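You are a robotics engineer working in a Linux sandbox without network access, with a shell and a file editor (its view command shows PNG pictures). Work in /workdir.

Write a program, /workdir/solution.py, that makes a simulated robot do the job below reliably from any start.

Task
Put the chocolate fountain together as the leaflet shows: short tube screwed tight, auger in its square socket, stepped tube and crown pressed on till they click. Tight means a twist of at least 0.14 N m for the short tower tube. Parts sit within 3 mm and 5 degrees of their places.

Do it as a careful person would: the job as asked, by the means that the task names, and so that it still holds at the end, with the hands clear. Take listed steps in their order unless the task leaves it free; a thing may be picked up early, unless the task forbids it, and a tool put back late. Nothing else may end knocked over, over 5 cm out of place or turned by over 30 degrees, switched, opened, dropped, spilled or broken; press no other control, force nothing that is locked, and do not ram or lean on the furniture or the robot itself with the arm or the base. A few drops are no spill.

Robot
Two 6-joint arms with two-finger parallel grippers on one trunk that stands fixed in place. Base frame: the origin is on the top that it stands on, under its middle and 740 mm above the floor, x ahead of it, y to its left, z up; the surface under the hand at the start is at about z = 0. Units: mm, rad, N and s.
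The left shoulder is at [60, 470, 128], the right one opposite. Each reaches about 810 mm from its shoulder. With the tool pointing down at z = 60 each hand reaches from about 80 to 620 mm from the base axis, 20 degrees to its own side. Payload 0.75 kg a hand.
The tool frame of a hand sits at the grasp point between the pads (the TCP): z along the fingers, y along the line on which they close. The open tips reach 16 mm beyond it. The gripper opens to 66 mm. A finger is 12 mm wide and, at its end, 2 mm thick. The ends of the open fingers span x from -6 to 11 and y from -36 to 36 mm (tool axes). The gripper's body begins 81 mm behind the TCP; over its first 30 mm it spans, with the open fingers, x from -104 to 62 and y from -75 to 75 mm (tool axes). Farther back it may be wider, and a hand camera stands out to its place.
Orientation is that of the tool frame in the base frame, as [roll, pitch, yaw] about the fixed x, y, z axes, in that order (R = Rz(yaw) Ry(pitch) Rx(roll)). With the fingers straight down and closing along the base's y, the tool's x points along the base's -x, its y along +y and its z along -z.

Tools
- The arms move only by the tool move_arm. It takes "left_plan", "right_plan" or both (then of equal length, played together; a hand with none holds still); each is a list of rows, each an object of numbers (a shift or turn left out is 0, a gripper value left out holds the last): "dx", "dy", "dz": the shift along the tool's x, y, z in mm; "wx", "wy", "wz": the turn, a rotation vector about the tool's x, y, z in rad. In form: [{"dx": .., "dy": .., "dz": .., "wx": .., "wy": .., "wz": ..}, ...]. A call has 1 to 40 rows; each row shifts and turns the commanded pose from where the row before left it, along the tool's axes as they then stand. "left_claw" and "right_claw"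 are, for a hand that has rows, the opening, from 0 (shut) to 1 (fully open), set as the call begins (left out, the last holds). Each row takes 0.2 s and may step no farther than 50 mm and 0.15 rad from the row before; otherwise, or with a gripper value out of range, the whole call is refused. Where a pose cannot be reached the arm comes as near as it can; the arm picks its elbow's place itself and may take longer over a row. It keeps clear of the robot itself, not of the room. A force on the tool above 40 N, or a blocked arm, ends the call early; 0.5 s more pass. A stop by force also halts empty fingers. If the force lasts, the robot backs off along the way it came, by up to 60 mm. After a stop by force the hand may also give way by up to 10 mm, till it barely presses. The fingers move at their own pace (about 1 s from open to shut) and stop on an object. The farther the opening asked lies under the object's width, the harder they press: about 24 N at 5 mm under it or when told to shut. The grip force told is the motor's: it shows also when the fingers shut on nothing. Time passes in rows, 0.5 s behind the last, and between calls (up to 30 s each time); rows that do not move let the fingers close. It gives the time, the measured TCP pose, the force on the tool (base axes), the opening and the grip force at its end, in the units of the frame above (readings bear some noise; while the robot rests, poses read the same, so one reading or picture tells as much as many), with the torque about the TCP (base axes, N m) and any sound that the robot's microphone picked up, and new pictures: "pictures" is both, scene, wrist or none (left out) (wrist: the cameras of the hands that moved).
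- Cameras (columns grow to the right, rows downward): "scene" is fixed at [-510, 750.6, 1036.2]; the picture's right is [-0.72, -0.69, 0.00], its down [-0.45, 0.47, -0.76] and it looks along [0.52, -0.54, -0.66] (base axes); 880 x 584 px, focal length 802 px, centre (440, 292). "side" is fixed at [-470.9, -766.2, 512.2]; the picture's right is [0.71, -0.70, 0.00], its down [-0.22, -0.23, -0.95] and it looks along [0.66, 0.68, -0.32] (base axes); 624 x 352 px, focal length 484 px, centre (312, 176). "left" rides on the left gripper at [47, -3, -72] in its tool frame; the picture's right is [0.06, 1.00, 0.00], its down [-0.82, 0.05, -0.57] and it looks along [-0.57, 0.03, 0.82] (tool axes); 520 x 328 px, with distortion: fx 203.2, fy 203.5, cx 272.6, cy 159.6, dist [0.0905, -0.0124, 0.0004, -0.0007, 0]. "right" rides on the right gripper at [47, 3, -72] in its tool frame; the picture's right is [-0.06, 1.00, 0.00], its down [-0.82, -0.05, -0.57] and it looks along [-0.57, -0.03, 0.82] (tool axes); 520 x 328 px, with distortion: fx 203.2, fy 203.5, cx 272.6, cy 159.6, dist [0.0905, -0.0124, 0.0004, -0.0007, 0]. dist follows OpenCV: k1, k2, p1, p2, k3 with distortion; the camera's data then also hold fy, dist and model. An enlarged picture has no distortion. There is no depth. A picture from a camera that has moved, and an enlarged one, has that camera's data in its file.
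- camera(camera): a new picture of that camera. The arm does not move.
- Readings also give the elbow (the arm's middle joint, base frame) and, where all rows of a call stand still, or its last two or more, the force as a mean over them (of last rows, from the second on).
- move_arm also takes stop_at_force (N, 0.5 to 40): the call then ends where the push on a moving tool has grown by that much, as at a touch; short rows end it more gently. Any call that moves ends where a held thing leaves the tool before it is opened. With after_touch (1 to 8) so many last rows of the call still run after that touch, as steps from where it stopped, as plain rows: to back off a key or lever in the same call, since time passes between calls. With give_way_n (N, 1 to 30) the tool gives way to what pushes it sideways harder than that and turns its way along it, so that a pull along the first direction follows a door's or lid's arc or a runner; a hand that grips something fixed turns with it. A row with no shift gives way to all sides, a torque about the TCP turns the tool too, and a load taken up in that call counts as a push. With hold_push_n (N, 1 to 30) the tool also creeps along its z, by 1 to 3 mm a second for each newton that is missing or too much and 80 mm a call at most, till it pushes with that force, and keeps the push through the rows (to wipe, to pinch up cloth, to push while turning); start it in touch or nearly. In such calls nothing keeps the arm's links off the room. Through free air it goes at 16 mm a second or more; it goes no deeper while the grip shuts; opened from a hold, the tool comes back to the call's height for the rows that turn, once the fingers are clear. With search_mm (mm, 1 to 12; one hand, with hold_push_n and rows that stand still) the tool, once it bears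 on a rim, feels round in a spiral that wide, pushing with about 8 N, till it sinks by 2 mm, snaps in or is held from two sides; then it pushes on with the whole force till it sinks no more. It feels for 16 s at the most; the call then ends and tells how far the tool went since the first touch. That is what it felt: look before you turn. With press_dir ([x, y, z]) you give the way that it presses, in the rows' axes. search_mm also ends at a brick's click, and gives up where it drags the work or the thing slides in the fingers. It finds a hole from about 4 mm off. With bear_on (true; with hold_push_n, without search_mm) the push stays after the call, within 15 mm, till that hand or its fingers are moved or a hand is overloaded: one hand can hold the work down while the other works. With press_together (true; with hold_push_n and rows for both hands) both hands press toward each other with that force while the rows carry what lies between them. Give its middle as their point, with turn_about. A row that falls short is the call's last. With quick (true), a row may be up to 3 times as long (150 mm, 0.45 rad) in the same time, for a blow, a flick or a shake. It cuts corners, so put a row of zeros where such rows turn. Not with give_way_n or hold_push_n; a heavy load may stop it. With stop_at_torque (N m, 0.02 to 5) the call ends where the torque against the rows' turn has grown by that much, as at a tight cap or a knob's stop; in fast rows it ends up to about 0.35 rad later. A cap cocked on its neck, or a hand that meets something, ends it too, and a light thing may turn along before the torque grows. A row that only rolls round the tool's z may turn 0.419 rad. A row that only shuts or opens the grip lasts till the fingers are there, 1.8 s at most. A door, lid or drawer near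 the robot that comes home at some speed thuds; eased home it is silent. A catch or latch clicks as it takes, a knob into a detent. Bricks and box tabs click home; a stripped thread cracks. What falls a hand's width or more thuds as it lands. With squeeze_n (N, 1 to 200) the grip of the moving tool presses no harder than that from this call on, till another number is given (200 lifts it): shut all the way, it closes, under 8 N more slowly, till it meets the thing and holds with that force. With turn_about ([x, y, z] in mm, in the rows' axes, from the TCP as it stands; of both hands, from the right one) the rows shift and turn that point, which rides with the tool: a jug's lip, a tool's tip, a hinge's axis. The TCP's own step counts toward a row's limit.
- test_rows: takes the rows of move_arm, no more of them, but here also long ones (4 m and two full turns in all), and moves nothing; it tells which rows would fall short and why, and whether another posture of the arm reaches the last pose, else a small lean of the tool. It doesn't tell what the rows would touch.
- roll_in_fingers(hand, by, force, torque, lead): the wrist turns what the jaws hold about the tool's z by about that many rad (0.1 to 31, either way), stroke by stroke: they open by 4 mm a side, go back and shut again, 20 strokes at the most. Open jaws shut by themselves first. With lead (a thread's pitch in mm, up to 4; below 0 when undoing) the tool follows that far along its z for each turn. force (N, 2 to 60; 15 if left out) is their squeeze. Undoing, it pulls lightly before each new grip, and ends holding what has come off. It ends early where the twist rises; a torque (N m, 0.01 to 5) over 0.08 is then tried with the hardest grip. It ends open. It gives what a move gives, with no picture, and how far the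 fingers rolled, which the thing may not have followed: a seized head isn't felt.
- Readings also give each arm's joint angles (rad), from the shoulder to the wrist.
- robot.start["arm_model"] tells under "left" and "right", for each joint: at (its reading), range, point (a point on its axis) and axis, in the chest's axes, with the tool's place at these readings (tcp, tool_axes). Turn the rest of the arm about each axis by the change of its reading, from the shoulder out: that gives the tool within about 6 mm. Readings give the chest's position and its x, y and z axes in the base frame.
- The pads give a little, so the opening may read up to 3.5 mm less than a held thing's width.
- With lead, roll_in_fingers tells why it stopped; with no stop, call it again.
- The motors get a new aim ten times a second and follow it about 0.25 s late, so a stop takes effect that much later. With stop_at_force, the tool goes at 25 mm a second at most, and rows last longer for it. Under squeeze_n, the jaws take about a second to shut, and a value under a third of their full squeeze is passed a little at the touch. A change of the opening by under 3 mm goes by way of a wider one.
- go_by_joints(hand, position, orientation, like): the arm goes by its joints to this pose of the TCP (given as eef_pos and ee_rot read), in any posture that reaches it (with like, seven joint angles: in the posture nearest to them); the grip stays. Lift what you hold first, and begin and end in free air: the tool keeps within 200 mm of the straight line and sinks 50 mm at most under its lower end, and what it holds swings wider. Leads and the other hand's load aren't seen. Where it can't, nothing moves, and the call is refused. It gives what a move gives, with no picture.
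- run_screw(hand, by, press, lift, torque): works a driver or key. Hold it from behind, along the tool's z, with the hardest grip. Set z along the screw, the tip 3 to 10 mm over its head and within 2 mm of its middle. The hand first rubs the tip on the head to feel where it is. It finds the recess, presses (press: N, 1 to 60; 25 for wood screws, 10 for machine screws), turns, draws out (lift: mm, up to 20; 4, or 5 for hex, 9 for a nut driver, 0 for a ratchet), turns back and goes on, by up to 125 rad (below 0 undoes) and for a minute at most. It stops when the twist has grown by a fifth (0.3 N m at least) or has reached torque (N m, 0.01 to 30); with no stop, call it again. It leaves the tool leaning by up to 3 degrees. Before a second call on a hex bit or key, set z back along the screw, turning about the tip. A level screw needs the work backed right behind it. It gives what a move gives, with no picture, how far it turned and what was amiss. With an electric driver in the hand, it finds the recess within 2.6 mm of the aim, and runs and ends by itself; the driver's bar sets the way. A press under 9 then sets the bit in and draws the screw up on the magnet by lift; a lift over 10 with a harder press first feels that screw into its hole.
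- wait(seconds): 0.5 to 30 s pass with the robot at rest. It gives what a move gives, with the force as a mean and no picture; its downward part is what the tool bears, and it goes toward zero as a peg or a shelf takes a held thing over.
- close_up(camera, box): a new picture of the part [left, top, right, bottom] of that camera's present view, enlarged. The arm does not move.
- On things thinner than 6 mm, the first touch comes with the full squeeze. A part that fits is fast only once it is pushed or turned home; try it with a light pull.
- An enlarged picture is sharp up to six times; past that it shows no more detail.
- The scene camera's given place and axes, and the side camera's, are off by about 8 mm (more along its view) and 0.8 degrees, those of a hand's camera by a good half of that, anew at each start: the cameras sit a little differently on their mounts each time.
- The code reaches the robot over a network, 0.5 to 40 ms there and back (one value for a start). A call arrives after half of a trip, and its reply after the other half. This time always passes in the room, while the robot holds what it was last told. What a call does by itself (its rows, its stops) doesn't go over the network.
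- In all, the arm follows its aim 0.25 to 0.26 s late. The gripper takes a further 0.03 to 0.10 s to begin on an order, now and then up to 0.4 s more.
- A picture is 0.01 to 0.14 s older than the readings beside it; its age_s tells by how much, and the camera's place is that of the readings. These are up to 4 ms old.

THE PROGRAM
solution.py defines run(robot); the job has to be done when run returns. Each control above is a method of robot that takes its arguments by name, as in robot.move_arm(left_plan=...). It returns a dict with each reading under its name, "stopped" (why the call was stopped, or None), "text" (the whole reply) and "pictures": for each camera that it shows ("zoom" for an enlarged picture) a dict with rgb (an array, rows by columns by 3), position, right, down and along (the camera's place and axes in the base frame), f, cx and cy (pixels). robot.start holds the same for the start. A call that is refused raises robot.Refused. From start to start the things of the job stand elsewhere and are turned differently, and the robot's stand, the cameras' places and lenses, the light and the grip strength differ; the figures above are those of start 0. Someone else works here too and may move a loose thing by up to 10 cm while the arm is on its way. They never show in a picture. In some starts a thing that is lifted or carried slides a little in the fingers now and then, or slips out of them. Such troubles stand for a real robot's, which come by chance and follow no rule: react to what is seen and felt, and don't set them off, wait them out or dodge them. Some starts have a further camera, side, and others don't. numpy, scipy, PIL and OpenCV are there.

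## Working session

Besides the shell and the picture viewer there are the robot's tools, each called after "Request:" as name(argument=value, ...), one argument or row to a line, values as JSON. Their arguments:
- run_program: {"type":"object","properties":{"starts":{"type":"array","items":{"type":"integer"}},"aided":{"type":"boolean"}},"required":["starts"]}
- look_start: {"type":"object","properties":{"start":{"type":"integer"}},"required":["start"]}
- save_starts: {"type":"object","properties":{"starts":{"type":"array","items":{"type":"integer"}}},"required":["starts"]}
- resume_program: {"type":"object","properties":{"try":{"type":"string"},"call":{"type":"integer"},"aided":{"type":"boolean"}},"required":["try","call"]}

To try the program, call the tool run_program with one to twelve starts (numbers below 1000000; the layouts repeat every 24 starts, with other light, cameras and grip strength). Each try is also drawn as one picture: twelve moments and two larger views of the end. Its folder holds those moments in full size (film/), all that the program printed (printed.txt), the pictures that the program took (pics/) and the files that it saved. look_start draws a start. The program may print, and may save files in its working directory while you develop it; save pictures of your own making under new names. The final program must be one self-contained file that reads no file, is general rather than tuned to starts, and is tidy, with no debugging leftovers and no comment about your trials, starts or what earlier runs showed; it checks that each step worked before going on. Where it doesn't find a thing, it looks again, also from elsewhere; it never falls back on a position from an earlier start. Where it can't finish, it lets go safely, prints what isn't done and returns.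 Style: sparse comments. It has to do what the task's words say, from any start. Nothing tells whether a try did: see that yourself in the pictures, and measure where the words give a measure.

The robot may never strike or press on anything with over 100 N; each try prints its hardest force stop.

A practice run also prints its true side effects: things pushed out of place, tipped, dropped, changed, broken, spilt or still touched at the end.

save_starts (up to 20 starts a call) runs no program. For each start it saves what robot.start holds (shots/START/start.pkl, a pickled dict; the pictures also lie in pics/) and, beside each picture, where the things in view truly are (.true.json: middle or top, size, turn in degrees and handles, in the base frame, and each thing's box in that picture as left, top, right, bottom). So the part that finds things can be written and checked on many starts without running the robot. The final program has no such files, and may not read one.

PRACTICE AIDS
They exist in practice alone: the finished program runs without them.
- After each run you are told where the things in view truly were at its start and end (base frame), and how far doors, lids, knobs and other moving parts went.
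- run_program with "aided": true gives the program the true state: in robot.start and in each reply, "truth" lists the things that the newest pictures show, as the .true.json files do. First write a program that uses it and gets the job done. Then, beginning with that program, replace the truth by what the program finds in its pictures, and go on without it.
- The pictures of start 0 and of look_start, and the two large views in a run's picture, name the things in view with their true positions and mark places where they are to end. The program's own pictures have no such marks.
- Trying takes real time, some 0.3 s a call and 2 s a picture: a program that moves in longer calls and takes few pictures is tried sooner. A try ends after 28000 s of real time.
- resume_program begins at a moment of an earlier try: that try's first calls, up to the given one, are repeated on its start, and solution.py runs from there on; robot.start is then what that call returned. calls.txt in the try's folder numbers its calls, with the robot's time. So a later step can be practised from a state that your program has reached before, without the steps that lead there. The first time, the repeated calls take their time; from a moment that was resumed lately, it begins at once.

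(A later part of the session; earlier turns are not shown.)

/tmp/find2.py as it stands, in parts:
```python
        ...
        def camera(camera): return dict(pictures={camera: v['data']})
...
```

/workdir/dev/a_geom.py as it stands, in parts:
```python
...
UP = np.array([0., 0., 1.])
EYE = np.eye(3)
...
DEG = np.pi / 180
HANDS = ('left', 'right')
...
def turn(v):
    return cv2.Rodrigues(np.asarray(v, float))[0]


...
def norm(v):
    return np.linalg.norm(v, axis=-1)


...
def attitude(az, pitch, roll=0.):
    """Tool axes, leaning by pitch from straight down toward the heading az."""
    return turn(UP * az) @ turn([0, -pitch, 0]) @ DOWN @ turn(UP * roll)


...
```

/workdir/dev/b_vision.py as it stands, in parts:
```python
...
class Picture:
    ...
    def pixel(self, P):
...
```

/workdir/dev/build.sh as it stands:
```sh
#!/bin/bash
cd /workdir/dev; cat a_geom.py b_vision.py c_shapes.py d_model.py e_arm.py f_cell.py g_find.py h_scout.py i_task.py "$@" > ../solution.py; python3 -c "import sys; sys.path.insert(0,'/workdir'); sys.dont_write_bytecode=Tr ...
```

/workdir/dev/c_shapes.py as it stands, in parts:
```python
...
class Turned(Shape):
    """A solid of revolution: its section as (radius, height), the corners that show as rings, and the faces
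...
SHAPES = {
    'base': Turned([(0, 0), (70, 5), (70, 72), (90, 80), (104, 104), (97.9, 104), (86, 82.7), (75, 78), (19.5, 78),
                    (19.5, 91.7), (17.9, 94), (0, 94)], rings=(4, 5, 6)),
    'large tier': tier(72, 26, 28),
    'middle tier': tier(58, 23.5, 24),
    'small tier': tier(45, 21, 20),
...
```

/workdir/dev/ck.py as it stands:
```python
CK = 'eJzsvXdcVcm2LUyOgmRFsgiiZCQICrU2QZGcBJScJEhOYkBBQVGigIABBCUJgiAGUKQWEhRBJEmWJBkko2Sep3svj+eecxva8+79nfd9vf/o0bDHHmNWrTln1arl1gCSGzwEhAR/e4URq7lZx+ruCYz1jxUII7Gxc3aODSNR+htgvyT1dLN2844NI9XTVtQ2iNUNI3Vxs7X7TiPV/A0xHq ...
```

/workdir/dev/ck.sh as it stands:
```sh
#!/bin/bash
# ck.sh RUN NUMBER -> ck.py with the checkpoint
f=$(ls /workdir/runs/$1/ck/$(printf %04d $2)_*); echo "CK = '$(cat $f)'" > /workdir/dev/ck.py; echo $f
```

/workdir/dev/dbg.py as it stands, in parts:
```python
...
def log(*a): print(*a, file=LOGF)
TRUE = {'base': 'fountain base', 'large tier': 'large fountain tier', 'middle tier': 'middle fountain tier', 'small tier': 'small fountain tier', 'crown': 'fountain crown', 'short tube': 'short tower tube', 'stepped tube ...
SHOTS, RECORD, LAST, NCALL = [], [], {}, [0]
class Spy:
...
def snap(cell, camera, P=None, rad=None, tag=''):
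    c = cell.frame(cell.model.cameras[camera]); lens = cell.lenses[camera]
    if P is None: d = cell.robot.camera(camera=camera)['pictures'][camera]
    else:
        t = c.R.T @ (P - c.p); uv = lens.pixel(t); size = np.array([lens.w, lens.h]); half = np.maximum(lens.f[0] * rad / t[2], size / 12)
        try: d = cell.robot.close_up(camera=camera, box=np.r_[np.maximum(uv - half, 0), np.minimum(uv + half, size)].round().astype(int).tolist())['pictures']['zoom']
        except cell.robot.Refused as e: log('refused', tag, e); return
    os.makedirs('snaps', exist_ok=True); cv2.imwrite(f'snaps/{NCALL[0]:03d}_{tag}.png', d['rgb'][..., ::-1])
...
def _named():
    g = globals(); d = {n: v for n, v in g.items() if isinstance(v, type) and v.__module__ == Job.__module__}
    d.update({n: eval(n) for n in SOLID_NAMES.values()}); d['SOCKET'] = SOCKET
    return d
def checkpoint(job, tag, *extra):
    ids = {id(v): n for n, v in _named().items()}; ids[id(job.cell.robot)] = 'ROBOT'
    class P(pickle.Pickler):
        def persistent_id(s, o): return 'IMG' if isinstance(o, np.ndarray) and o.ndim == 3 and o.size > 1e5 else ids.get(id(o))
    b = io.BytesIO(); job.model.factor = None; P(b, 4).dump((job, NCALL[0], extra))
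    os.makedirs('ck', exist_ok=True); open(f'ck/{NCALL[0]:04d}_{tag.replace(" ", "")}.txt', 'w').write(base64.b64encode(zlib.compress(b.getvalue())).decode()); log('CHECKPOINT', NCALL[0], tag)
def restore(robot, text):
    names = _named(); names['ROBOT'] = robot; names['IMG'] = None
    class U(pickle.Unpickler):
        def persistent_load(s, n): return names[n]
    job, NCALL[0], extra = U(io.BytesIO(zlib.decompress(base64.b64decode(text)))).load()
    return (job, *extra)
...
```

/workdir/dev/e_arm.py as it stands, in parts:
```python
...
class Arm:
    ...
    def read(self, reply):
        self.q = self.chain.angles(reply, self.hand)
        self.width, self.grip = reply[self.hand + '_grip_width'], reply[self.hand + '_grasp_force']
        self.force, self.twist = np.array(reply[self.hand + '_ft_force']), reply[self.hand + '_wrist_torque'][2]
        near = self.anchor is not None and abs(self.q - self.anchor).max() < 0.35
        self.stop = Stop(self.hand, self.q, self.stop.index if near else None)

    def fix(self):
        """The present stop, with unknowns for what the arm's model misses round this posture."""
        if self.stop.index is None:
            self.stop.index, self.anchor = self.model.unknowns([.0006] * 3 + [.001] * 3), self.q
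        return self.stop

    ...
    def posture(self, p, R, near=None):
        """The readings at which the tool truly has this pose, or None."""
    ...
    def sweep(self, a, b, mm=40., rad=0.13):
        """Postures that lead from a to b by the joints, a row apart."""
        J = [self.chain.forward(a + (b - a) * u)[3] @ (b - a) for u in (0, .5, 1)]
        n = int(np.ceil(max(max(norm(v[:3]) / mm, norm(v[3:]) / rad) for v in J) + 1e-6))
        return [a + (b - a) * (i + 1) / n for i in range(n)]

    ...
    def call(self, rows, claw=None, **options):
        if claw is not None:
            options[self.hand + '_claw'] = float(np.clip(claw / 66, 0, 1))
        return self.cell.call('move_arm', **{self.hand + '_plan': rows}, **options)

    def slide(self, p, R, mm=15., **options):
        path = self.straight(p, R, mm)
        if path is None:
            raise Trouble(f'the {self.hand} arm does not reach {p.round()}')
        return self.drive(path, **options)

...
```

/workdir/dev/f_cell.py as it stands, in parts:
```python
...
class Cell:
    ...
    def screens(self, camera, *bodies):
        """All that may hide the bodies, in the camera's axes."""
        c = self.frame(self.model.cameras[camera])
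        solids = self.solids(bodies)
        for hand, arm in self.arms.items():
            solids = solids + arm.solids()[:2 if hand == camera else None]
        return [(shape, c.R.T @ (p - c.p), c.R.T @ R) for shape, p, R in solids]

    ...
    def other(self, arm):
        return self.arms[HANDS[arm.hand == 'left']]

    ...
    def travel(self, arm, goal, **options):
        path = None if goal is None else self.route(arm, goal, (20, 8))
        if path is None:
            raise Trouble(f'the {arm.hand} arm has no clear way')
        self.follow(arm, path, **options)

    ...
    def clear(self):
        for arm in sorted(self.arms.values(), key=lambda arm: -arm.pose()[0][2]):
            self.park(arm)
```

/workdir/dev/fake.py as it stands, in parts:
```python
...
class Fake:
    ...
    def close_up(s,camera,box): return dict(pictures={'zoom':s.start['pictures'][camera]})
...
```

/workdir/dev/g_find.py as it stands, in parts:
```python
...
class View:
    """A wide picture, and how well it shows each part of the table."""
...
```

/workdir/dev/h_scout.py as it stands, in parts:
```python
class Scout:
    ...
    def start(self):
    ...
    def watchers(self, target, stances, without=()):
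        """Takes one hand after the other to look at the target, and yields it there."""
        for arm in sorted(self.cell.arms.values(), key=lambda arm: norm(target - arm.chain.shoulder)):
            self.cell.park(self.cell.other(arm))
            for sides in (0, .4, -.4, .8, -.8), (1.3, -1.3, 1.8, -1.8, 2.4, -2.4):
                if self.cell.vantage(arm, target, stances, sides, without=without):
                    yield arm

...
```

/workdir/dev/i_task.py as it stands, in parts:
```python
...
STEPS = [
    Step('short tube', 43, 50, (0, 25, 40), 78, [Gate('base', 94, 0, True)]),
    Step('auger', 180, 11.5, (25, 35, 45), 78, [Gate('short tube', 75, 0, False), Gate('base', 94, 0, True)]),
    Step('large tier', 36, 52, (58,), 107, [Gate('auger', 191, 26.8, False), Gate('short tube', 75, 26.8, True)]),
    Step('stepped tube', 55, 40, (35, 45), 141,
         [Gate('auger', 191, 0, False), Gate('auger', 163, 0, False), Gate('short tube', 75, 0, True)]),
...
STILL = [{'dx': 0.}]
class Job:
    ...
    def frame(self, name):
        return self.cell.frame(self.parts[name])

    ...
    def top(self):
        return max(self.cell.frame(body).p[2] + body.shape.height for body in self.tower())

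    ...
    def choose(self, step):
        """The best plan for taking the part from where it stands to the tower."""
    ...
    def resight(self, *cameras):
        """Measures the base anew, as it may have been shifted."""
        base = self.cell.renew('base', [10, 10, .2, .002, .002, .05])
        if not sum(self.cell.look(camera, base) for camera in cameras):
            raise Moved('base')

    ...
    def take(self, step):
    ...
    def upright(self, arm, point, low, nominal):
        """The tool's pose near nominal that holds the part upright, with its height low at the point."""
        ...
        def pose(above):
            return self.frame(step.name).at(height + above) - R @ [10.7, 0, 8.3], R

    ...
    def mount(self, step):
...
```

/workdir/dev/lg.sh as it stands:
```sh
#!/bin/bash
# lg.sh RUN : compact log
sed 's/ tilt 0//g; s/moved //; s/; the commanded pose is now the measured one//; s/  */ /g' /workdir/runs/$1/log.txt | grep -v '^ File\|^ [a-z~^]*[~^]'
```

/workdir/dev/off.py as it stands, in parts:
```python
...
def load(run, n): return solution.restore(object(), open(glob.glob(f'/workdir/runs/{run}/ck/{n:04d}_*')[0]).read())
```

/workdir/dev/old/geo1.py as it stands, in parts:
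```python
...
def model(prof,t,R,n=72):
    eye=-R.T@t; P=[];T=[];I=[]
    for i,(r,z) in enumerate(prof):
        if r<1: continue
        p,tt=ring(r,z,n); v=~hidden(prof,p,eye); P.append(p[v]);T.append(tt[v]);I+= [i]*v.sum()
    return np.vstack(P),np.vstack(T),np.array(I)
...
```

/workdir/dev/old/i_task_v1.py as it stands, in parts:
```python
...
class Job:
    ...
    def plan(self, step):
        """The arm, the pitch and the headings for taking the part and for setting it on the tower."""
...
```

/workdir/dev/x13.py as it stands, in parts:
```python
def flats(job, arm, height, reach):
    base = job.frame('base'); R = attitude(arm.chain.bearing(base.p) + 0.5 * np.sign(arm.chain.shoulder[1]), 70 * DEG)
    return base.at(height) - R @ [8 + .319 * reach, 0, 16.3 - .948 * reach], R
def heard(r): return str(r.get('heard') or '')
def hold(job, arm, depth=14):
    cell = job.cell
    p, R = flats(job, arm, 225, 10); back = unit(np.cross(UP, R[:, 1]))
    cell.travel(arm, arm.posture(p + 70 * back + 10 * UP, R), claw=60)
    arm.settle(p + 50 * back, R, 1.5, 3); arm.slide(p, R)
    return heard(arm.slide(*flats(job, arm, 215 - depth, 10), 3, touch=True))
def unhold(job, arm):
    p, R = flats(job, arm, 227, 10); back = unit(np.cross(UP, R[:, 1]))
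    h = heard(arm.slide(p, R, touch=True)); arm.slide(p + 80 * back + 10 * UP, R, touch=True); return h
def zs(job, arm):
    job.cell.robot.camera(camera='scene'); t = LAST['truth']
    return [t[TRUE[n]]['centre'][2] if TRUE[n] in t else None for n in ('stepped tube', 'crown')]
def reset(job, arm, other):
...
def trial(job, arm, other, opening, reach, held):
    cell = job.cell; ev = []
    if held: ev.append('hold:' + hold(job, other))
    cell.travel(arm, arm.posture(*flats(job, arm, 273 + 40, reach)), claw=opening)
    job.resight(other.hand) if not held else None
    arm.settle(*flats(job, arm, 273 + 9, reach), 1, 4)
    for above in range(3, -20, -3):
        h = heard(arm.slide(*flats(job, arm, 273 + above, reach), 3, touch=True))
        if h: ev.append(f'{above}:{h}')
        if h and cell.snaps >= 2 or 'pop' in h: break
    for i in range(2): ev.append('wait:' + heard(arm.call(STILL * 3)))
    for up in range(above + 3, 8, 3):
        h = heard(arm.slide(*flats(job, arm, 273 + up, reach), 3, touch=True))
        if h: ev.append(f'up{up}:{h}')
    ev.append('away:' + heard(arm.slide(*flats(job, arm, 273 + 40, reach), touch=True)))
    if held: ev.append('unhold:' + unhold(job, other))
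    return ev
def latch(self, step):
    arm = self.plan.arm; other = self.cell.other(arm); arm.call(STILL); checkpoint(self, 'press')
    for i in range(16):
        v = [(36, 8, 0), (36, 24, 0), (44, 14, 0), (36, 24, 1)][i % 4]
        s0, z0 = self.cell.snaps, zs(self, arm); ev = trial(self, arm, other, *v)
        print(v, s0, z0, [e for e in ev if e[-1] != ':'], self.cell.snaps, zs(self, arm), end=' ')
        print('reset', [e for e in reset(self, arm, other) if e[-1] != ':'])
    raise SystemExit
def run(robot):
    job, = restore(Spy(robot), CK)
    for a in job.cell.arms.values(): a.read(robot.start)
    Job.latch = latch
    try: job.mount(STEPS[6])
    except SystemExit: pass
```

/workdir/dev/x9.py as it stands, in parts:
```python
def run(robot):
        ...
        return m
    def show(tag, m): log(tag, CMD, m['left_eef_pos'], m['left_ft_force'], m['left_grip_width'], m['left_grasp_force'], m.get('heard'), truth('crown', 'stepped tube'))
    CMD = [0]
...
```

```bash
cd /workdir/dev; ./lg.sh 023_start7 | sed -n '/CHECKPOINT/,$p' | sed -E 's/ base: .*//; s/ turn -?[0-9.]+//g; s/stepped tube/st/g' | cut -c1-150 | head -100; ls ../runs/023_start7/ck
```

```text
CHECKPOINT 433 press
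 > 435 move_arm {'left_claw': 0.5454545454545454} w 36.0 65.9
 m435 t=670 left 13 -> [295.6 0.3 330.6] err [-1.8 0.7 4.7] rot 0.3 F [ 1.3 -2. 4.6] w 36.0 
 look 436 right base d=407 q=0.74 n=154 [ 0.2 0.27 -0. ] 0.0deg chi 0 | true [300.0, 0.0, 52.0] off [ 0.5 -3.1 0.2]
 m437 t=673 left 3 -> [295. -0.8 296.3] err [-1.8 -0.4 1.2] rot 0.4 F [-1.3 -0.9 5.4] w 36.0 
 m438 t=674 left 1 -> [296.7 -0.1 293.2] err [-0.2 0.3 -1.9] rot 0.4 F [-2.1 9.1 -3. ] w 36.0 
 m439 t=675 left 1 -> [296. -1.2 293.9] err [-0.8 -0.8 -1.1] rot 0.1 F [ 0.4 -1.9 -3.8] w 36.0 
 m440 t=676 left 1 -> [296.7 -0.2 293.6] err [-0.1 0.3 -1.4] rot 0.4 F [-1.6 0.7 -7. ] w 36.0 
 m441 t=677 left 2 -> [297.3 -0.7 291.7] err [ 0.5 -0.3 2.6] rot 0.1 F [ 0. -1.4 3.7] w 36.0 
 m442 t=678 left 2 -> [298.1 -0.7 288.6] err [ 1.3 -0.3 2.5] rot 0.4 F [ 1.1 -1. 4.6] w 36.0 
 m443 t=679 left 2 -> [298.4 -0.3 287.3] err [1.5 0.2 4.2] rot 0.7 F [ 0.7 -1.8 5.2] w 36.0 
 > 444 move_arm {} heard: snap w 36.0 65.9
 HEARD 'snap'
 m444 t=681 left 3 -> [298.2 -0.8 286.4] err [ 1.4 -0.4 6.3] rot 1.0 F [ 1.5 -1.4 6.7] w 36.0 
 > 447 move_arm {} heard: pop w 36.2 65.9
 HEARD 'pop'
 m447 t=684 left 2 -> [298. -0.7 286.5] err [ 1.2 -0.3 3.5] rot 0.6 F [-0.5 0.9 -1.4] w 36.2 
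 m448 t=685 left 1 -> [297.8 -0.3 286.8] err [0.9 0.1 0.7] rot 0.2 F [ 1.8 -1.3 -1.6] w 36.0 
 m449 t=686 left 1 -> [298.1 -0.1 288. ] err [ 1.2 0.3 -1.1] rot 0.4 F [ 1.2 0. -5.4] w 36.0 
 m450 t=687 left 2 -> [297.9 -0.1 290.5] err [ 1.1 0.3 -1.5] rot 0.5 F [-0.1 -0.5 -6. ] w 36.0 
 m451 t=688 left 3 -> [298.4 0.6 325.1] err [ 1.5 1. -1. ] rot 0.3 F [ 0. -0.5 -5. ] w 36.0 
 > 453 move_arm {'right_claw': 0.9090909090909091} w 36.0 59.8
 m453 t=691 right 11 -> [241. -41.9 250.9] err [0.8 1.8 2.7] rot 0.3 F [0.7 1.6 4.3] w 59.8 
 m454 t=692 right 2 -> [257.6 -34.2 236.6] err [ 0.6 -1.6 -1.4] rot 0.4 F [-1.8 -9.8 -1. ] w 59.8 
 m455 t=693 right 1 -> [257.2 -33.4 237.6] err [ 0.2 -0.8 -0.4] rot 0.1 F [ 0.4 -9.7 -1.3] w 59.8 
 m456 t=695 right 4 -> [298.1 -4.6 236.9] err [-0.3 -0.1 -1.1] rot 0.1 F [-3.2 -9.8 -2.4] w 59.8 
 > 457 move_arm {} heard: snap w 36.0 60.1
 HEARD 'snap'
 m457 t=697 right 8 -> [298.9 -2.5 226.9] err [ 0.5 2. 12.9] rot 1.6 F [0.1 2.5 9.5] w 60.1 
 > 458 move_arm {'left_claw': 1.0} w 66.1 60.1
 m458 t=701 left 13 -> [302.2 -1.5 323.3] err [ 2.2 0.3 -3.1] rot 0.4 F [ -8.5 14.5 -10.6] w 66.1 
 m459 t=702 left 4 -> [302. -2. 274.9] err [ 2. -0.2 -1.6] rot 0.2 F [ 7.2 -14.7 6.2] w 66.1 
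 m460 t=703 left 1 -> [301.6 -1.5 275. ] err [ 1.6 0.3 -1.5] rot 0.3 F [ 6. -9.6 1.9] w 66.1 
 m461 t=704 left 1 -> [299.9 -1.6 274.8] err [-0.1 0.2 -1.7] rot 0.5 F [ 4.6 -7.1 1.4] w 66.1 
 m462 t=705 left 1 -> [299.5 -1.7 277.5] err [-0.5 0.1 1.1] rot 0.1 F [ 4.2 -8.7 2.5] w 66.1 
 > 463 move_arm {'left_claw': 0.0} w 51.5 60.1
 m464 t=708 left 1 -> [300.4 -1.3 277.4] err [ 0.4 0.6 -3. ] rot 0.4 F [-6.4 13.5 -6. ] w 51.5 
 m465 t=709 left 1 -> [300.5 -1.3 277.6] err [ 0.5 0.5 -5.8] rot 0.7 F [-5.4 13.8 -8. ] w 51.5 
 > 466 move_arm {} heard: pop w 51.5 60.1
 HEARD 'pop'
 m466 t=710 left 1 -> [300.2 -1.6 288.6] err [0.2 0.2 2.1] rot 0.3 F [ 2.6 -2.4 0.4] w 51.5 
 m467 t=710 left 1 -> [300.2 -1.1 285. ] err [0.2 0.7 2.5] rot 0.4 F [ 6.5 -12.2 6. ] w 51.5 
 > 468 move_arm {'left_claw': 1.0} w 66.1 60.1
 m469 t=714 left 6 -> [262.2 69. 321.9] err [-1.9 0.5 4.5] rot 0.5 F [ 6.6 -10.3 6.3] w 66.1 
 m470 t=715 right 1 -> [297.9 -3.9 238.9] err [-0.6 0.6 -1.1] rot 0.3 F [-0.8 -0.5 -6.1] w 59.8 
 m471 t=717 right 6 -> [233.4 -47.6 252.6] err [1.2 1.8 2.5] rot 0.4 F [ 2.7 10.8 -0.2] w 59.8 
 > 473 move_arm {'left_claw': 0.5454545454545454} w 36.0 59.8
 m473 t=720 left 13 -> [307.8 -9.5 331.7] err [-2.2 -0.1 6. ] rot 0.5 F [ 0.1 -0.5 4.8] w 36.0 
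 look right
TROUBLE Moved('base') crown: [300.0, 0.0, 259.0]
 m474 t=726 left 23 -> [276.6 471.6 379.8] err [-3.2 1.6 1.8] rot 1.6 F [ 1.8 -2.8 -0.6] w 36.0 
 m475 t=731 right 22 -> [ 279.2 -471.1 377.9] err [-1. -1.2 -0.1] rot 1.6 F [ 0.6 3.4 -6.5] w 59.8 
 look 477 scene base d=1291 q=0.86 n=431 [-0.87 -0.8 0.07] 0.1deg chi 0
CHECKPOINT 478 press
 > 480 move_arm {'left_claw': 0.5454545454545454} w 36.0 59.8
 m480 t=740 left 23 -> [295. -3. 315.3] err [ -1.6 -1.9 -10.6] rot 1.5 F [-1.5 0.5 1.9] w 36.0 
 look right
TROUBLE Moved('base') crown: [300.0, 0.0, 259.0]
 m481 t=745 left 23 -> [279.2 472.3 377.6] err [-0.6 2.2 -0.4] rot 1.1 F [ 1.4 -3.2 -4.4] w 36.0 
 look 483 scene base d=1290 q=0.86 n=430 [-0.85 -0.79 0.38] 0.1deg chi 0
CHECKPOINT 484 press
 > 486 move_arm {'left_claw': 0.5454545454545454} w 36.0 59.8
 m486 t=754 left 23 -> [298.2 -1.5 319.2] err [ 1.7 -0.4 -6.7] rot 0.8 F [0.1 0.5 3.7] w 36.0 
 look right
TROUBLE Moved('base') crown: [300.0, 0.0, 259.0]
 m487 t=760 left 23 -> [277.9 471.4 379.6] err [-1.9 1.3 1.6] rot 0.7 F [ 0.5 -3.5 -5.3] w 36.0 
 look 489 scene base d=1290 q=0.86 n=430 [-0.84 -0.79 0.49] 0.0deg chi 0
CHECKPOINT 490 press
 > 492 move_arm {'left_claw': 0.5454545454545454} w 36.0 59.8
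 m492 t=768 left 23 -> [296.2 -2.7 319.2] err [-0.3 -1.6 -6.7] rot 1.0 F [-0.1 -1.2 4.9] w 36.0 
 look right
TROUBLE Moved('base') crown: [300.0, 0.0, 259.0]
 m493 t=774 left 23 -> [278.8 472.6 377.3] err [-1. 2.6 -0.7] rot 1.0 F [ 0.4 -2.9 -5.4] w 36.0 
 look 495 scene base d=1290 q=0.86 n=430 [-0.84 -0.79 0.55] 0.0deg chi 0
CHECKPOINT 496 press
 > 498 move_arm {'left_claw': 0.5454545454545454} w 36.0 59.8
 m498 t=782 left 23 -> [295.8 -1.5 318.7] err [-0.7 -0.4 -7.2] rot 0.8 F [-0.2 1.5 2. ] w 36.0 
 look right
TROUBLE Moved('base') crown: [300.0, 0.0, 259.0]
 m499 t=788 left 23 -> [280.1 472.2 378.4] err [0.3 2.1 0.4] rot 0.9 F [ 0.8 -2.1 -5.7] w 36.0 
 look 501 scene base d=1290 q=0.86 n=430 [-0.83 -0.79 0.58] 0.0deg chi 0
CHECKPOINT 502 press
 > 504 move_arm {'left_claw': 0.5454545454545454} w 36.0 59.8
 m504 t=796 left 23 -> [294.9 -2.9 319.4] err [-1.6 -1.9 -6.5] rot 0.8 F [-0.7 -0.3 3.2] w 36.0 
 look right
TROUBLE Moved('base') crown: [300.0, 0.0, 259.0]
 m505 t=801 left 23 -> [279.4 471.8 378. ] err [-0.4 1.8 0. ] rot 0.7 F [ 0.2 -2.5 -5.4] w 36.0 
 look 507 scene base d=1290 q=0.86 n=430 [-0.83 -0.79 0.6 ] 0.0deg chi 0
0433_press.txt
0478_press.txt
0484_press.txt
0490_press.txt
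0496_press.txt
0502_press.txt
```

```bash
cd /workdir/dev; sed -n '431,435p' ../runs/023_start7/calls.txt | cut -c1-120; python3 - <<'E'
s=open('x13.py').read()
s=s.replace("    job.resight(other.hand) if not held else None\n","")
s=s.replace("""    for i in range(2): ev.append('wait:' + heard(arm.call(STILL * 3)))
    for up in range(above + 3, 8, 3):
        h = heard(arm.slide(*flats(job, arm, 273 + up, reach), 3, touch=True))
        if h: ev.append(f'up{up}:{h}')
""","")
s=s.replace("""    if held: ev.append('unhold:' + unhold(job, other))
    return ev""","""    if held: ev.append('unhold:' + unhold(job, other))
    for k in range(2):
        if cell.snaps < 2: ev += ['tier:' + hold(job, other), 'untier:' + unhold(job, other)]
    return ev""")
s=s.replace("""def run(robot):
    job, = restore(Spy(robot), CK)
    for a in job.cell.arms.values(): a.read(robot.start)
    Job.latch = latch
    try: job.mount(STEPS[6])""","""def run(robot):
    job, = restore(Spy(robot), CK)
    for a in job.cell.arms.values(): a.read(robot.start)
    try: latch(job, STEPS[6])""").replace("arm.call(STILL); checkpoint(self, 'press')","pass")
open('x13.py','w').write(s)
E
./ck.sh 023_start7 433; ./build.sh dbg.py ck.py x13.py
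```

```text
431 664.3 s move_arm
432 666.2 s move_arm
433 667.0 s move_arm
434 667.0 s camera
435 670.4 s move_arm
/workdir/runs/023_start7/ck/0433_press.txt
```

Request:
resume_program(
  try="023_start7",
  call=433,
  aided=true,
)

```text
start 7: the program ran to its end; ended at 1358 s after 522 calls; force stops 0; side effects: none; picture: runs/024_start7/film.png
truly, at the start (base frame, mm): fountain auger middle [224.0, -252.0, 101.0], turned -123.0 degrees; large fountain tier middle [341.0, 395.0, 21.0], turned -105.0 degrees; middle fountain tier middle [453.0, -205.0, 19.0], turned 79.0 degrees; small fountain tier middle [421.0, -431.0, 17.0], turned 130.0 degrees; short tower tube middle [10.0, -113.0, 38.0], turned -60.0 degrees; stepped tower tube middle [483.0, -8.0, 56.0], turned -132.0 degrees; fountain crown middle [263.0, 246.0, 16.0], turned -91.0 degrees; auger stand middle [224.0, -252.0, 11.0], turned -123.0 degrees; fountain base middle [300.0, 0.0, 52.0], turned -90.0 degrees; fountain leaflet middle [595.0, 298.0, 133.0], turned -93.0 degrees
truly, at the end (base frame, mm): fountain auger middle [300.0, 0.0, 174.0], turned -93.0 degrees; large fountain tier middle [300.0, 0.0, 128.0], turned 149.0 degrees; middle fountain tier middle [300.0, 0.0, 174.0], turned 135.0 degrees; small fountain tier middle [300.0, 0.0, 214.0], turned -127.0 degrees; short tower tube middle [300.0, 0.0, 116.0], turned 110.0 degrees; stepped tower tube middle [300.0, 0.0, 197.0], turned -150.0 degrees; fountain crown middle [300.0, 0.0, 259.0], turned 71.0 degrees; fountain base middle [300.0, 0.0, 52.0], turned -90.0 degrees; auger stand middle [223.0, -253.0, 11.0], turned -123.0 degrees
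(36, 8, 0) 1 [197.0, 259.0] ['-3:snap'] 2 [197.0, 257.0] reset []
(36, 24, 0) 1 [197.0, 259.0] ['-6:snap'] 2 [197.0, 257.0] reset ['pull4:pop']
(44, 14, 0) 1 [197.0, 259.0] ['0:snap'] 2 [197.0, 257.0] reset ['pull7:pop']
(36, 24, 1) 1 [197.0, 259.0] ['0:snap'] 2 [197.0, 257.0] reset ['pull10:pop']
(36, 8, 0) 1 [197.0, 259.0] ['-6:snap'] 2 [197.0, 257.0] reset ['pull4:pop']
(36, 24, 0) 1 [197.0, 259.0] ['-3:snap'] 2 [197.0, 257.0] reset []
(44, 14, 0) 0 [198.0, 260.0] ['3:snap', '0:snap'] 2 [197.0, 257.0] reset []
(36, 24, 1) 1 [197.0, 259.0] ['-6:snap'] 2 [197.0, 257.0] reset ['pull4:pop']
(36, 8, 0) 1 [197.0, 259.0] ['-3:snap, pop', 'tier:snap'] 2 [197.0, 257.0] reset ['pull10:pop']
(36, 24, 0) 1 [197.0, 259.0] ['-6:snap, pop', 'tier:snap'] 2 [197.0, 257.0] reset []
(44, 14, 0) 1 [197.0, 259.0] ['-3:snap'] 2 [197.0, 257.0] reset ['pull4:pop']
(36, 24, 1) 1 [197.0, 259.0] ['-6:snap'] 2 [197.0, 257.0] reset ['pull4:pop']
(36, 8, 0) 1 [197.0, 259.0] ['-3:snap'] 2 [197.0, 257.0] reset ['pull4:pop']
(36, 24, 0) 1 [197.0, 259.0] ['-3:snap'] 2 [197.0, 257.0] reset []
(44, 14, 0) 1 [197.0, 259.0] ['-3:snap'] 2 [197.0, 257.0] reset []
(36, 24, 1) 1 [197.0, 259.0] ['-6:snap'] 2 [197.0, 257.0] reset ['pull13:pop']
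```

```bash
cd /workdir/dev; python3 - <<'E'
import pickle,glob,json
f=sorted(glob.glob('/workdir/shots/0/pics/*scene*.true.json'))[0]
print(json.dumps(json.load(open(f)))[:900])
E
cat > x14.py <<'E'


def dump(path, job, *extra):
    ids = {id(v): n for n, v in _named().items()}; ids[id(job.cell.robot)] = 'ROBOT'
    class P(pickle.Pickler):
        def persistent_id(s, o):
            if isinstance(o, np.ndarray) and o.ndim == 3 and o.size > 1e5 and o.shape[2] == 3:
                return ('JPG', cv2.imencode('.jpg', o, [1, 96])[1].tobytes()) if o.dtype == np.uint8 else 'IMG'
            return ids.get(id(o))
    job.model.factor = None
    with open(path, 'wb') as f: P(f, 4).dump((job, *extra))
_View = View.__init__; VIEWS = []
def vinit(s, *a, **k): _View(s, *a, **k); VIEWS.append(s)
View.__init__ = vinit
def true(job, name):
    for cam in job.cell.fixed + list(HANDS):
        job.cell.robot.camera(camera=cam)
        t = LAST['truth'].get(TRUE[name])
        if t: return t
def run(robot):
    job = Job(Spy(robot)); cell = job.cell; rng = np.random.default_rng(int(abs(robot.start['left_eef_pos'][0]) * 10))
    job.scout.start(); dump('d0.pkl', job, list(VIEWS))
    tower = rng.random() < .5
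    if tower:
        for step in STEPS[:2]: job.mount(step)
    for k, step in enumerate(STEPS[2:] if tower else STEPS):
        try:
            job.plan = job.choose(step); arm = job.plan.arm; job.take(step)
            first = step.gates[0]; base = job.frame('base')
            u = rng.uniform(.1, 1.); home = job.home[0]
            at = base.p + (home - base.p) * u * (.6 if tower else 1) + rng.normal(size=3) * [20, 20, 0]
            at[2] = max(rng.uniform(90, 260), job.top() + 15 if norm((at - base.p)[:2]) < 200 else 0)
            p, R = job.upright(arm, at, 0, attitude(job.plan.put, job.plan.pitch * DEG))
            cell.travel(arm, arm.posture(p, turn(rng.normal(size=3) * .25) @ R))
            arm.slide(arm.pose()[0] + rng.normal(size=3) * [25, 25, 0] + 20 * UP, arm.pose()[1], claw=66, touch=True); arm.call(STILL * 8)
            del cell.parts[step.name]; cell.clear(); VIEWS.clear()
            for c in cell.fixed: View(cell, c)
            for a in cell.arms.values(): job.scout.sweep(a)
            t = true(job, step.name); shots = []
            print(step.name, at.round(), t and (t['centre'], t['tilt']))
            if t and t['centre'][2] > 0:
                c = np.array(t['centre']) + rng.normal(size=3) * [10, 10, 0]
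                for a in islice(job.scout.watchers(c, [(150, 420 - c[2]), (110, 380 - c[2])], list(cell.parts.values())), 2):
                    a.fix(); cam = cell.frame(job.model.cameras[a.hand]); lens = cell.lenses[a.hand]; tc = cam.R.T @ (c - cam.p); uv = lens.pixel(tc)
                    half = lens.f[0] * (max(SHAPES[step.name].radius, SHAPES[step.name].height / 2) + 50) / tc[2]; size = np.array([lens.w, lens.h])
                    d = cell.robot.close_up(camera=a.hand, box=np.r_[np.maximum(uv - half, 0), np.minimum(uv + half, size)].round().astype(int).tolist())['pictures']['zoom']
                    shots.append((Picture(d), cam.p, cam.R, cell.screens(a.hand), c))
                cell.clear()
            dump(f'd{k + 1}.pkl', job, list(VIEWS), shots, step.name, t, at)
            if t:
                r = max(SHAPES[step.name].radius, SHAPES[step.name].height / 2)
                cell.fixtures.append((Turned([(0, 0), (r, 0), (r, t['centre'][2] * 2 if t['centre'][2] < 70 else t['centre'][2] + 40), (0, 60)]), np.array(t['centre']) * [1, 1, 0], EYE))
        except Exception as e:
            log(traceback.format_exc()); print(step.name, repr(e))
            for a in cell.arms.values():
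                if a.held: a.call(STILL * 5, claw=66); del cell.parts[step.name]
E
./build.sh dbg.py x14.py
```

```text
{"time_s": 0.0, "things": [{"name": "fountain auger", "centre": [132.0, -268.0, 101.0], "size": [25.0, 25.0, 191.0], "yaw": -108.0, "tilt": 0, "foot_top_z": [5.0, 196.0], "box": [561, 217, 581, 294]}, {"name": "large fountain tier", "centre": [355.0, 213.0, 21.0], "size": [144.0, 144.0, 42.0], "yaw": 3.0, "tilt": 0, "foot_top_z": [0.0, 42.0], "box": [258, 344, 340, 400]}, {"name": "middle fountain tier", "centre": [275.0, -200.0, 19.0], "size": [116.0, 116.0, 38.0], "yaw": -163.0, "tilt": 0, "foot_top_z": [0.0, 38.0], "box": [462, 261, 517, 303]}, {"name": "small fountain tier", "centre": [431.0, -436.0, 17.0], "size": [90.0, 90.0, 34.0], "yaw": 7.0, "tilt": 0, "foot_top_z": [0.0, 34.0], "box": [486, 187, 525, 216]}, {"name": "short tower tube", "centre": [445.0, -221.0, 38.0], "size": [50.0, 50.0, 75.0], "yaw": 94.0, "tilt": 0, "foot_top_z": [0.0, 75.0], "box": [423, 208, 447, 251]}, {"
```

Request:
run_program(
  starts=[1,2,4,10,24,27],
  aided=true,
)

```text
start 1: the program ran to its end; ended at 623 s after 381 calls; force stops 0; side effects: cf upper was dropped, not set down; cf small was dropped, not set down; cf large was dropped, not set down; cf middle was dropped, not set down; picture: runs/025_start1/film.png
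truly, at the start (base frame, mm): fountain auger middle [159.0, -334.0, 101.0], turned -114.0 degrees; large fountain tier middle [347.0, 222.0, 21.0], turned -44.0 degrees; middle fountain tier middle [519.0, -161.0, 19.0], turned 16.0 degrees; small fountain tier middle [304.0, -304.0, 17.0], turned 10.0 degrees; short tower tube middle [90.0, -203.0, 38.0], turned -126.0 degrees; stepped tower tube middle [147.0, 256.0, 56.0], turned 92.0 degrees; fountain crown middle [294.0, 397.0, 16.0], turned 128.0 degrees; fountain base middle [300.0, 0.0, 52.0], turned -90.0 degrees; auger stand middle [159.0, -334.0, 11.0], turned -114.0 degrees; fountain leaflet middle [585.0, 317.0, 133.0], turned -91.0 degrees
truly, at the end (base frame, mm): fountain auger middle [300.0, 1.0, 174.0], turned -91.0 degrees; large fountain tier middle [318.0, 302.0, 21.0], turned 14.0 degrees; middle fountain tier middle [559.0, -208.0, 19.0], turned 56.0 degrees; small fountain tier middle [334.0, -48.0, 110.0], turned 129.0 degrees; short tower tube middle [300.0, 0.0, 116.0], turned 45.0 degrees; stepped tower tube middle [288.0, 50.0, 134.0], turned 27.0 degrees; fountain crown middle [307.0, 426.0, 16.0], turned 112.0 degrees; fountain leaflet middle [585.0, 317.0, 133.0], turned -91.0 degrees; auger stand middle [159.0, -335.0, 11.0], turned -114.0 degrees; fountain base middle [300.0, 0.0, 52.0], turned -90.0 degrees
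large tier [293.  79. 284.] ([318.0, 302.0, 21.0], 180)
stepped tube [279.  58. 284.] ([288.0, 50.0, 134.0], 0)
middle tier [384. -67. 284.] ([559.0, -208.0, 19.0], 180)
small tier [340. -62. 284.] ([334.0, -48.0, 110.0], 22)
crown Trouble('the left arm has no clear way')

start 2: the program ran to its end; ended at 644 s after 401 calls; force stops 0; side effects: cf large was dropped, not set down; cf small was dropped, not set down; cf upper was dropped, not set down; cf middle was dropped, not set down; picture: runs/025_start2/film.png
truly, at the start (base frame, mm): fountain auger middle [159.0, -254.0, 101.0], turned -76.0 degrees; large fountain tier middle [294.0, 195.0, 21.0], turned 56.0 degrees; middle fountain tier middle [500.0, -281.0, 19.0], turned 178.0 degrees; small fountain tier middle [334.0, -500.0, 17.0], turned 163.0 degrees; short tower tube middle [143.0, -31.0, 38.0], turned -34.0 degrees; stepped tower tube middle [118.0, 111.0, 56.0], turned 144.0 degrees; fountain crown middle [328.0, 345.0, 16.0], turned 83.0 degrees; fountain base middle [300.0, -50.0, 52.0], turned -90.0 degrees; auger stand middle [159.0, -254.0, 11.0], turned -76.0 degrees; fountain leaflet middle [596.0, 291.0, 133.0], turned -92.0 degrees
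truly, at the end (base frame, mm): fountain auger middle [297.0, -50.0, 174.0], turned -91.0 degrees; large fountain tier middle [275.0, 296.0, 25.0], turned -73.0 degrees; middle fountain tier middle [296.0, -46.0, 149.0], turned -89.0 degrees; small fountain tier middle [351.0, -154.0, 17.0], turned -26.0 degrees; short tower tube middle [300.0, -50.0, 116.0], turned 162.0 degrees; stepped tower tube middle [276.0, 92.0, 21.0], turned 8.0 degrees; fountain crown middle [329.0, 346.0, 16.0], turned 83.0 degrees; auger stand middle [158.0, -255.0, 11.0], turned -76.0 degrees
short tube Moved('short tube')
auger Askew('the auger does not sit right')
large tier [247.  44. 283.] ([275.0, 296.0, 25.0], 171)
stepped tube [278. -23. 283.] ([276.0, 92.0, 21.0], 94)
middle tier [301. -61. 283.] ([296.0, -46.0, 149.0], 13)
small tier [ 327. -206.  283.] ([351.0, -154.0, 17.0], 0)
crown Trouble('no grip takes the crown to the tower')

start 4: the program ran to its end; ended at 709 s after 422 calls; force stops 0; side effects: cf middle was dropped, not set down; cf upper was dropped, not set down; cf large was dropped, not set down; picture: runs/025_start4/film.png
truly, at the start (base frame, mm): fountain auger middle [137.0, -176.0, 101.0], turned -114.0 degrees; large fountain tier middle [296.0, 230.0, 21.0], turned 172.0 degrees; middle fountain tier middle [368.0, -227.0, 19.0], turned 132.0 degrees; small fountain tier middle [388.0, -400.0, 17.0], turned -139.0 degrees; short tower tube middle [502.0, -297.0, 38.0], turned 82.0 degrees; stepped tower tube middle [253.0, 365.0, 56.0], turned 28.0 degrees; fountain crown middle [114.0, 284.0, 16.0], turned 106.0 degrees; fountain base middle [300.0, 0.0, 52.0], turned -90.0 degrees; fountain leaflet middle [545.0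, 314.0, 133.0], turned -92.0 degrees; auger stand middle [137.0, -176.0, 11.0], turned -114.0 degrees
truly, at the end (base frame, mm): fountain auger middle [300.0, 1.0, 174.0], turned -87.0 degrees; large fountain tier middle [300.0, -1.0, 143.0], turned 123.0 degrees; middle fountain tier middle [357.0, -175.0, 19.0], turned -164.0 degrees; small fountain tier middle [351.0, -204.0, 36.0], turned 14.0 degrees; short tower tube middle [300.0, 0.0, 116.0], turned -53.0 degrees; stepped tower tube middle [61.0, 224.0, 21.0], turned -84.0 degrees; fountain crown middle [340.0, -97.0, 25.0], turned 149.0 degrees; fountain leaflet middle [545.0, 314.0, 133.0], turned -92.0 degrees
large tier [316.  23. 284.] ([300.0, -1.0, 143.0], 27)
stepped tube [302. 194. 284.] ([61.0, 224.0, 21.0], 94)
middle tier [ 330. -141.  284.] ([357.0, -175.0, 19.0], 0)
small tier [ 350. -233.  119.] ([351.0, -204.0, 36.0], 28)
crown [186. 168. 193.] ([340.0, -97.0, 25.0], 75)

start 10: the program ran to its end; ended at 477 s after 280 calls; force stops 0; side effects: cf middle was dropped, not set down; cf upper was dropped, not set down; picture: runs/025_start10/film.png
truly, at the start (base frame, mm): fountain auger middle [213.0, -309.0, 101.0], turned -97.0 degrees; large fountain tier middle [296.0, 342.0, 21.0], turned -76.0 degrees; middle fountain tier middle [486.0, -152.0, 19.0], turned 7.0 degrees; small fountain tier middle [443.0, -392.0, 17.0], turned -43.0 degrees; short tower tube middle [146.0, -151.0, 38.0], turned 157.0 degrees; stepped tower tube middle [112.0, 162.0, 56.0], turned -128.0 degrees; fountain crown middle [114.0, 341.0, 16.0], turned 97.0 degrees; fountain base middle [300.0, 0.0, 52.0], turned -90.0 degrees; auger stand middle [213.0, -309.0, 11.0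], turned -97.0 degrees; fountain leaflet middle [579.0, 186.0, 133.0], turned -88.0 degrees
truly, at the end (base frame, mm): fountain auger middle [330.0, -175.0, 13.0], turned -125.0 degrees; large fountain tier middle [298.0, 60.0, 124.0], turned -162.0 degrees; middle fountain tier middle [447.0, -95.0, 19.0], turned 100.0 degrees; small fountain tier middle [324.0, -49.0, 109.0], turned 47.0 degrees; short tower tube middle [334.0, -320.0, 25.0], turned -72.0 degrees; stepped tower tube middle [73.0, 78.0, 21.0], turned 68.0 degrees; fountain crown middle [114.0, 341.0, 16.0], turned 97.0 degrees; auger stand middle [214.0, -311.0, 11.0], turned -98.0 degrees
short tube [211. -93. 119.] ([304.0, -221.0, 25.0], 90)
auger [256. -61. 127.] ([330.0, -175.0, 13.0], 90)
large tier [301.  60. 119.] ([298.0, 60.0, 124.0], 8)
stepped tube Trouble('the right arm does not reach [187.  90. 239.]')
middle tier [392. -75. 196.] ([447.0, -95.0, 19.0], 180)
small tier [332. -87. 172.] ([324.0, -49.0, 109.0], 20)
crown Trouble('no grip takes the crown to the tower')

start 24: the program ran to its end; ended at 428 s after 253 calls; force stops 0; side effects: cf middle was dropped, not set down; cf small was dropped, not set down; picture: runs/025_start24/film.png
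truly, at the start (base frame, mm): fountain auger middle [132.0, -268.0, 101.0], turned -108.0 degrees; large fountain tier middle [355.0, 213.0, 21.0], turned 3.0 degrees; middle fountain tier middle [275.0, -200.0, 19.0], turned -163.0 degrees; small fountain tier middle [431.0, -436.0, 17.0], turned 7.0 degrees; short tower tube middle [445.0, -221.0, 38.0], turned 94.0 degrees; stepped tower tube middle [112.0, -58.0, 56.0], turned -27.0 degrees; fountain crown middle [95.0, 254.0, 16.0], turned 42.0 degrees; auger stand middle [132.0, -268.0, 11.0], turned -108.0 degrees; fountain base middle [300.0, 0.0, 52.0], turned -90.0 degrees; fountain leaflet middle [562.0, 207.0, 133.0], turned -92.0 degrees
truly, at the end (base frame, mm): fountain auger middle [100.0, -117.0, 12.0], turned 134.0 degrees; large fountain tier middle [356.0, 215.0, 21.0], turned 7.0 degrees; middle fountain tier middle [235.0, -200.0, 19.0], turned -132.0 degrees; small fountain tier middle [359.0, -203.0, 17.0], turned 178.0 degrees; short tower tube middle [418.0, -263.0, 38.0], turned 53.0 degrees; stepped tower tube middle [158.0, 78.0, 21.0], turned 2.0 degrees; fountain crown middle [102.0, 236.0, 16.0], turned 45.0 degrees; fountain base middle [300.0, 0.0, 52.0], turned -90.0 degrees; auger stand middle [131.0, -271.0, 11.0], turned -109.0 degrees
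short tube Moved('short tube')
auger [ 238. -120.  185.] ([100.0, -117.0, 12.0], 90)
large tier Trouble('the large tier is not in the hand')
stepped tube [173. -19. 119.] ([158.0, 78.0, 21.0], 94)
middle tier [ 259. -205.  181.] ([248.0, -200.0, 19.0], 0)
small tier [ 346. -222.  139.] ([359.0, -203.0, 17.0], 0)
crown Trouble('the crown is not in the hand')

start 27: the program ran to its end; ended at 471 s after 264 calls; force stops 0; side effects: cf upper was dropped, not set down; cf lower was dropped, not set down; picture: runs/025_start27/film.png
truly, at the start (base frame, mm): fountain auger middle [87.0, -116.0, 101.0], turned -75.0 degrees; large fountain tier middle [287.0, 288.0, 21.0], turned -105.0 degrees; middle fountain tier middle [478.0, -182.0, 19.0], turned 80.0 degrees; small fountain tier middle [207.0, -153.0, 17.0], turned 7.0 degrees; short tower tube middle [157.0, -295.0, 38.0], turned -137.0 degrees; stepped tower tube middle [100.0, 46.0, 56.0], turned -96.0 degrees; fountain crown middle [107.0, 172.0, 16.0], turned 89.0 degrees; fountain base middle [300.0, 50.0, 52.0], turned -90.0 degrees; auger stand middle [87.0, -116.0, 11.0], turned -75.0 degrees; fountain leaflet middle [573.0, 246.0, 133.0], turned -88.0 degrees
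truly, at the end (base frame, mm): fountain auger middle [249.0, 26.0, 106.0], turned -34.0 degrees; large fountain tier middle [289.0, 187.0, 70.0], turned -168.0 degrees; middle fountain tier middle [517.0, -255.0, 19.0], turned 80.0 degrees; small fountain tier middle [211.0, -124.0, 17.0], turned 4.0 degrees; short tower tube middle [222.0, -27.0, 25.0], turned -157.0 degrees; stepped tower tube middle [144.0, 26.0, 56.0], turned -40.0 degrees; fountain crown middle [68.0, 172.0, 16.0], turned 36.0 degrees
short tube [ 209. -152.  238.] ([222.0, -27.0, 25.0], 90)
auger Trouble('the left arm does not reach [207.   1. 367.]')
large tier [279. 189. 162.] ([288.0, 187.0, 70.0], 59)
stepped tube [159.  29. 158.] ([144.0, 26.0, 56.0], 0)
middle tier Moved('middle tier')
small tier Trouble('the left arm has no clear way')
crown [234. 131. 119.] ([68.0, 172.0, 16.0], 0)
```

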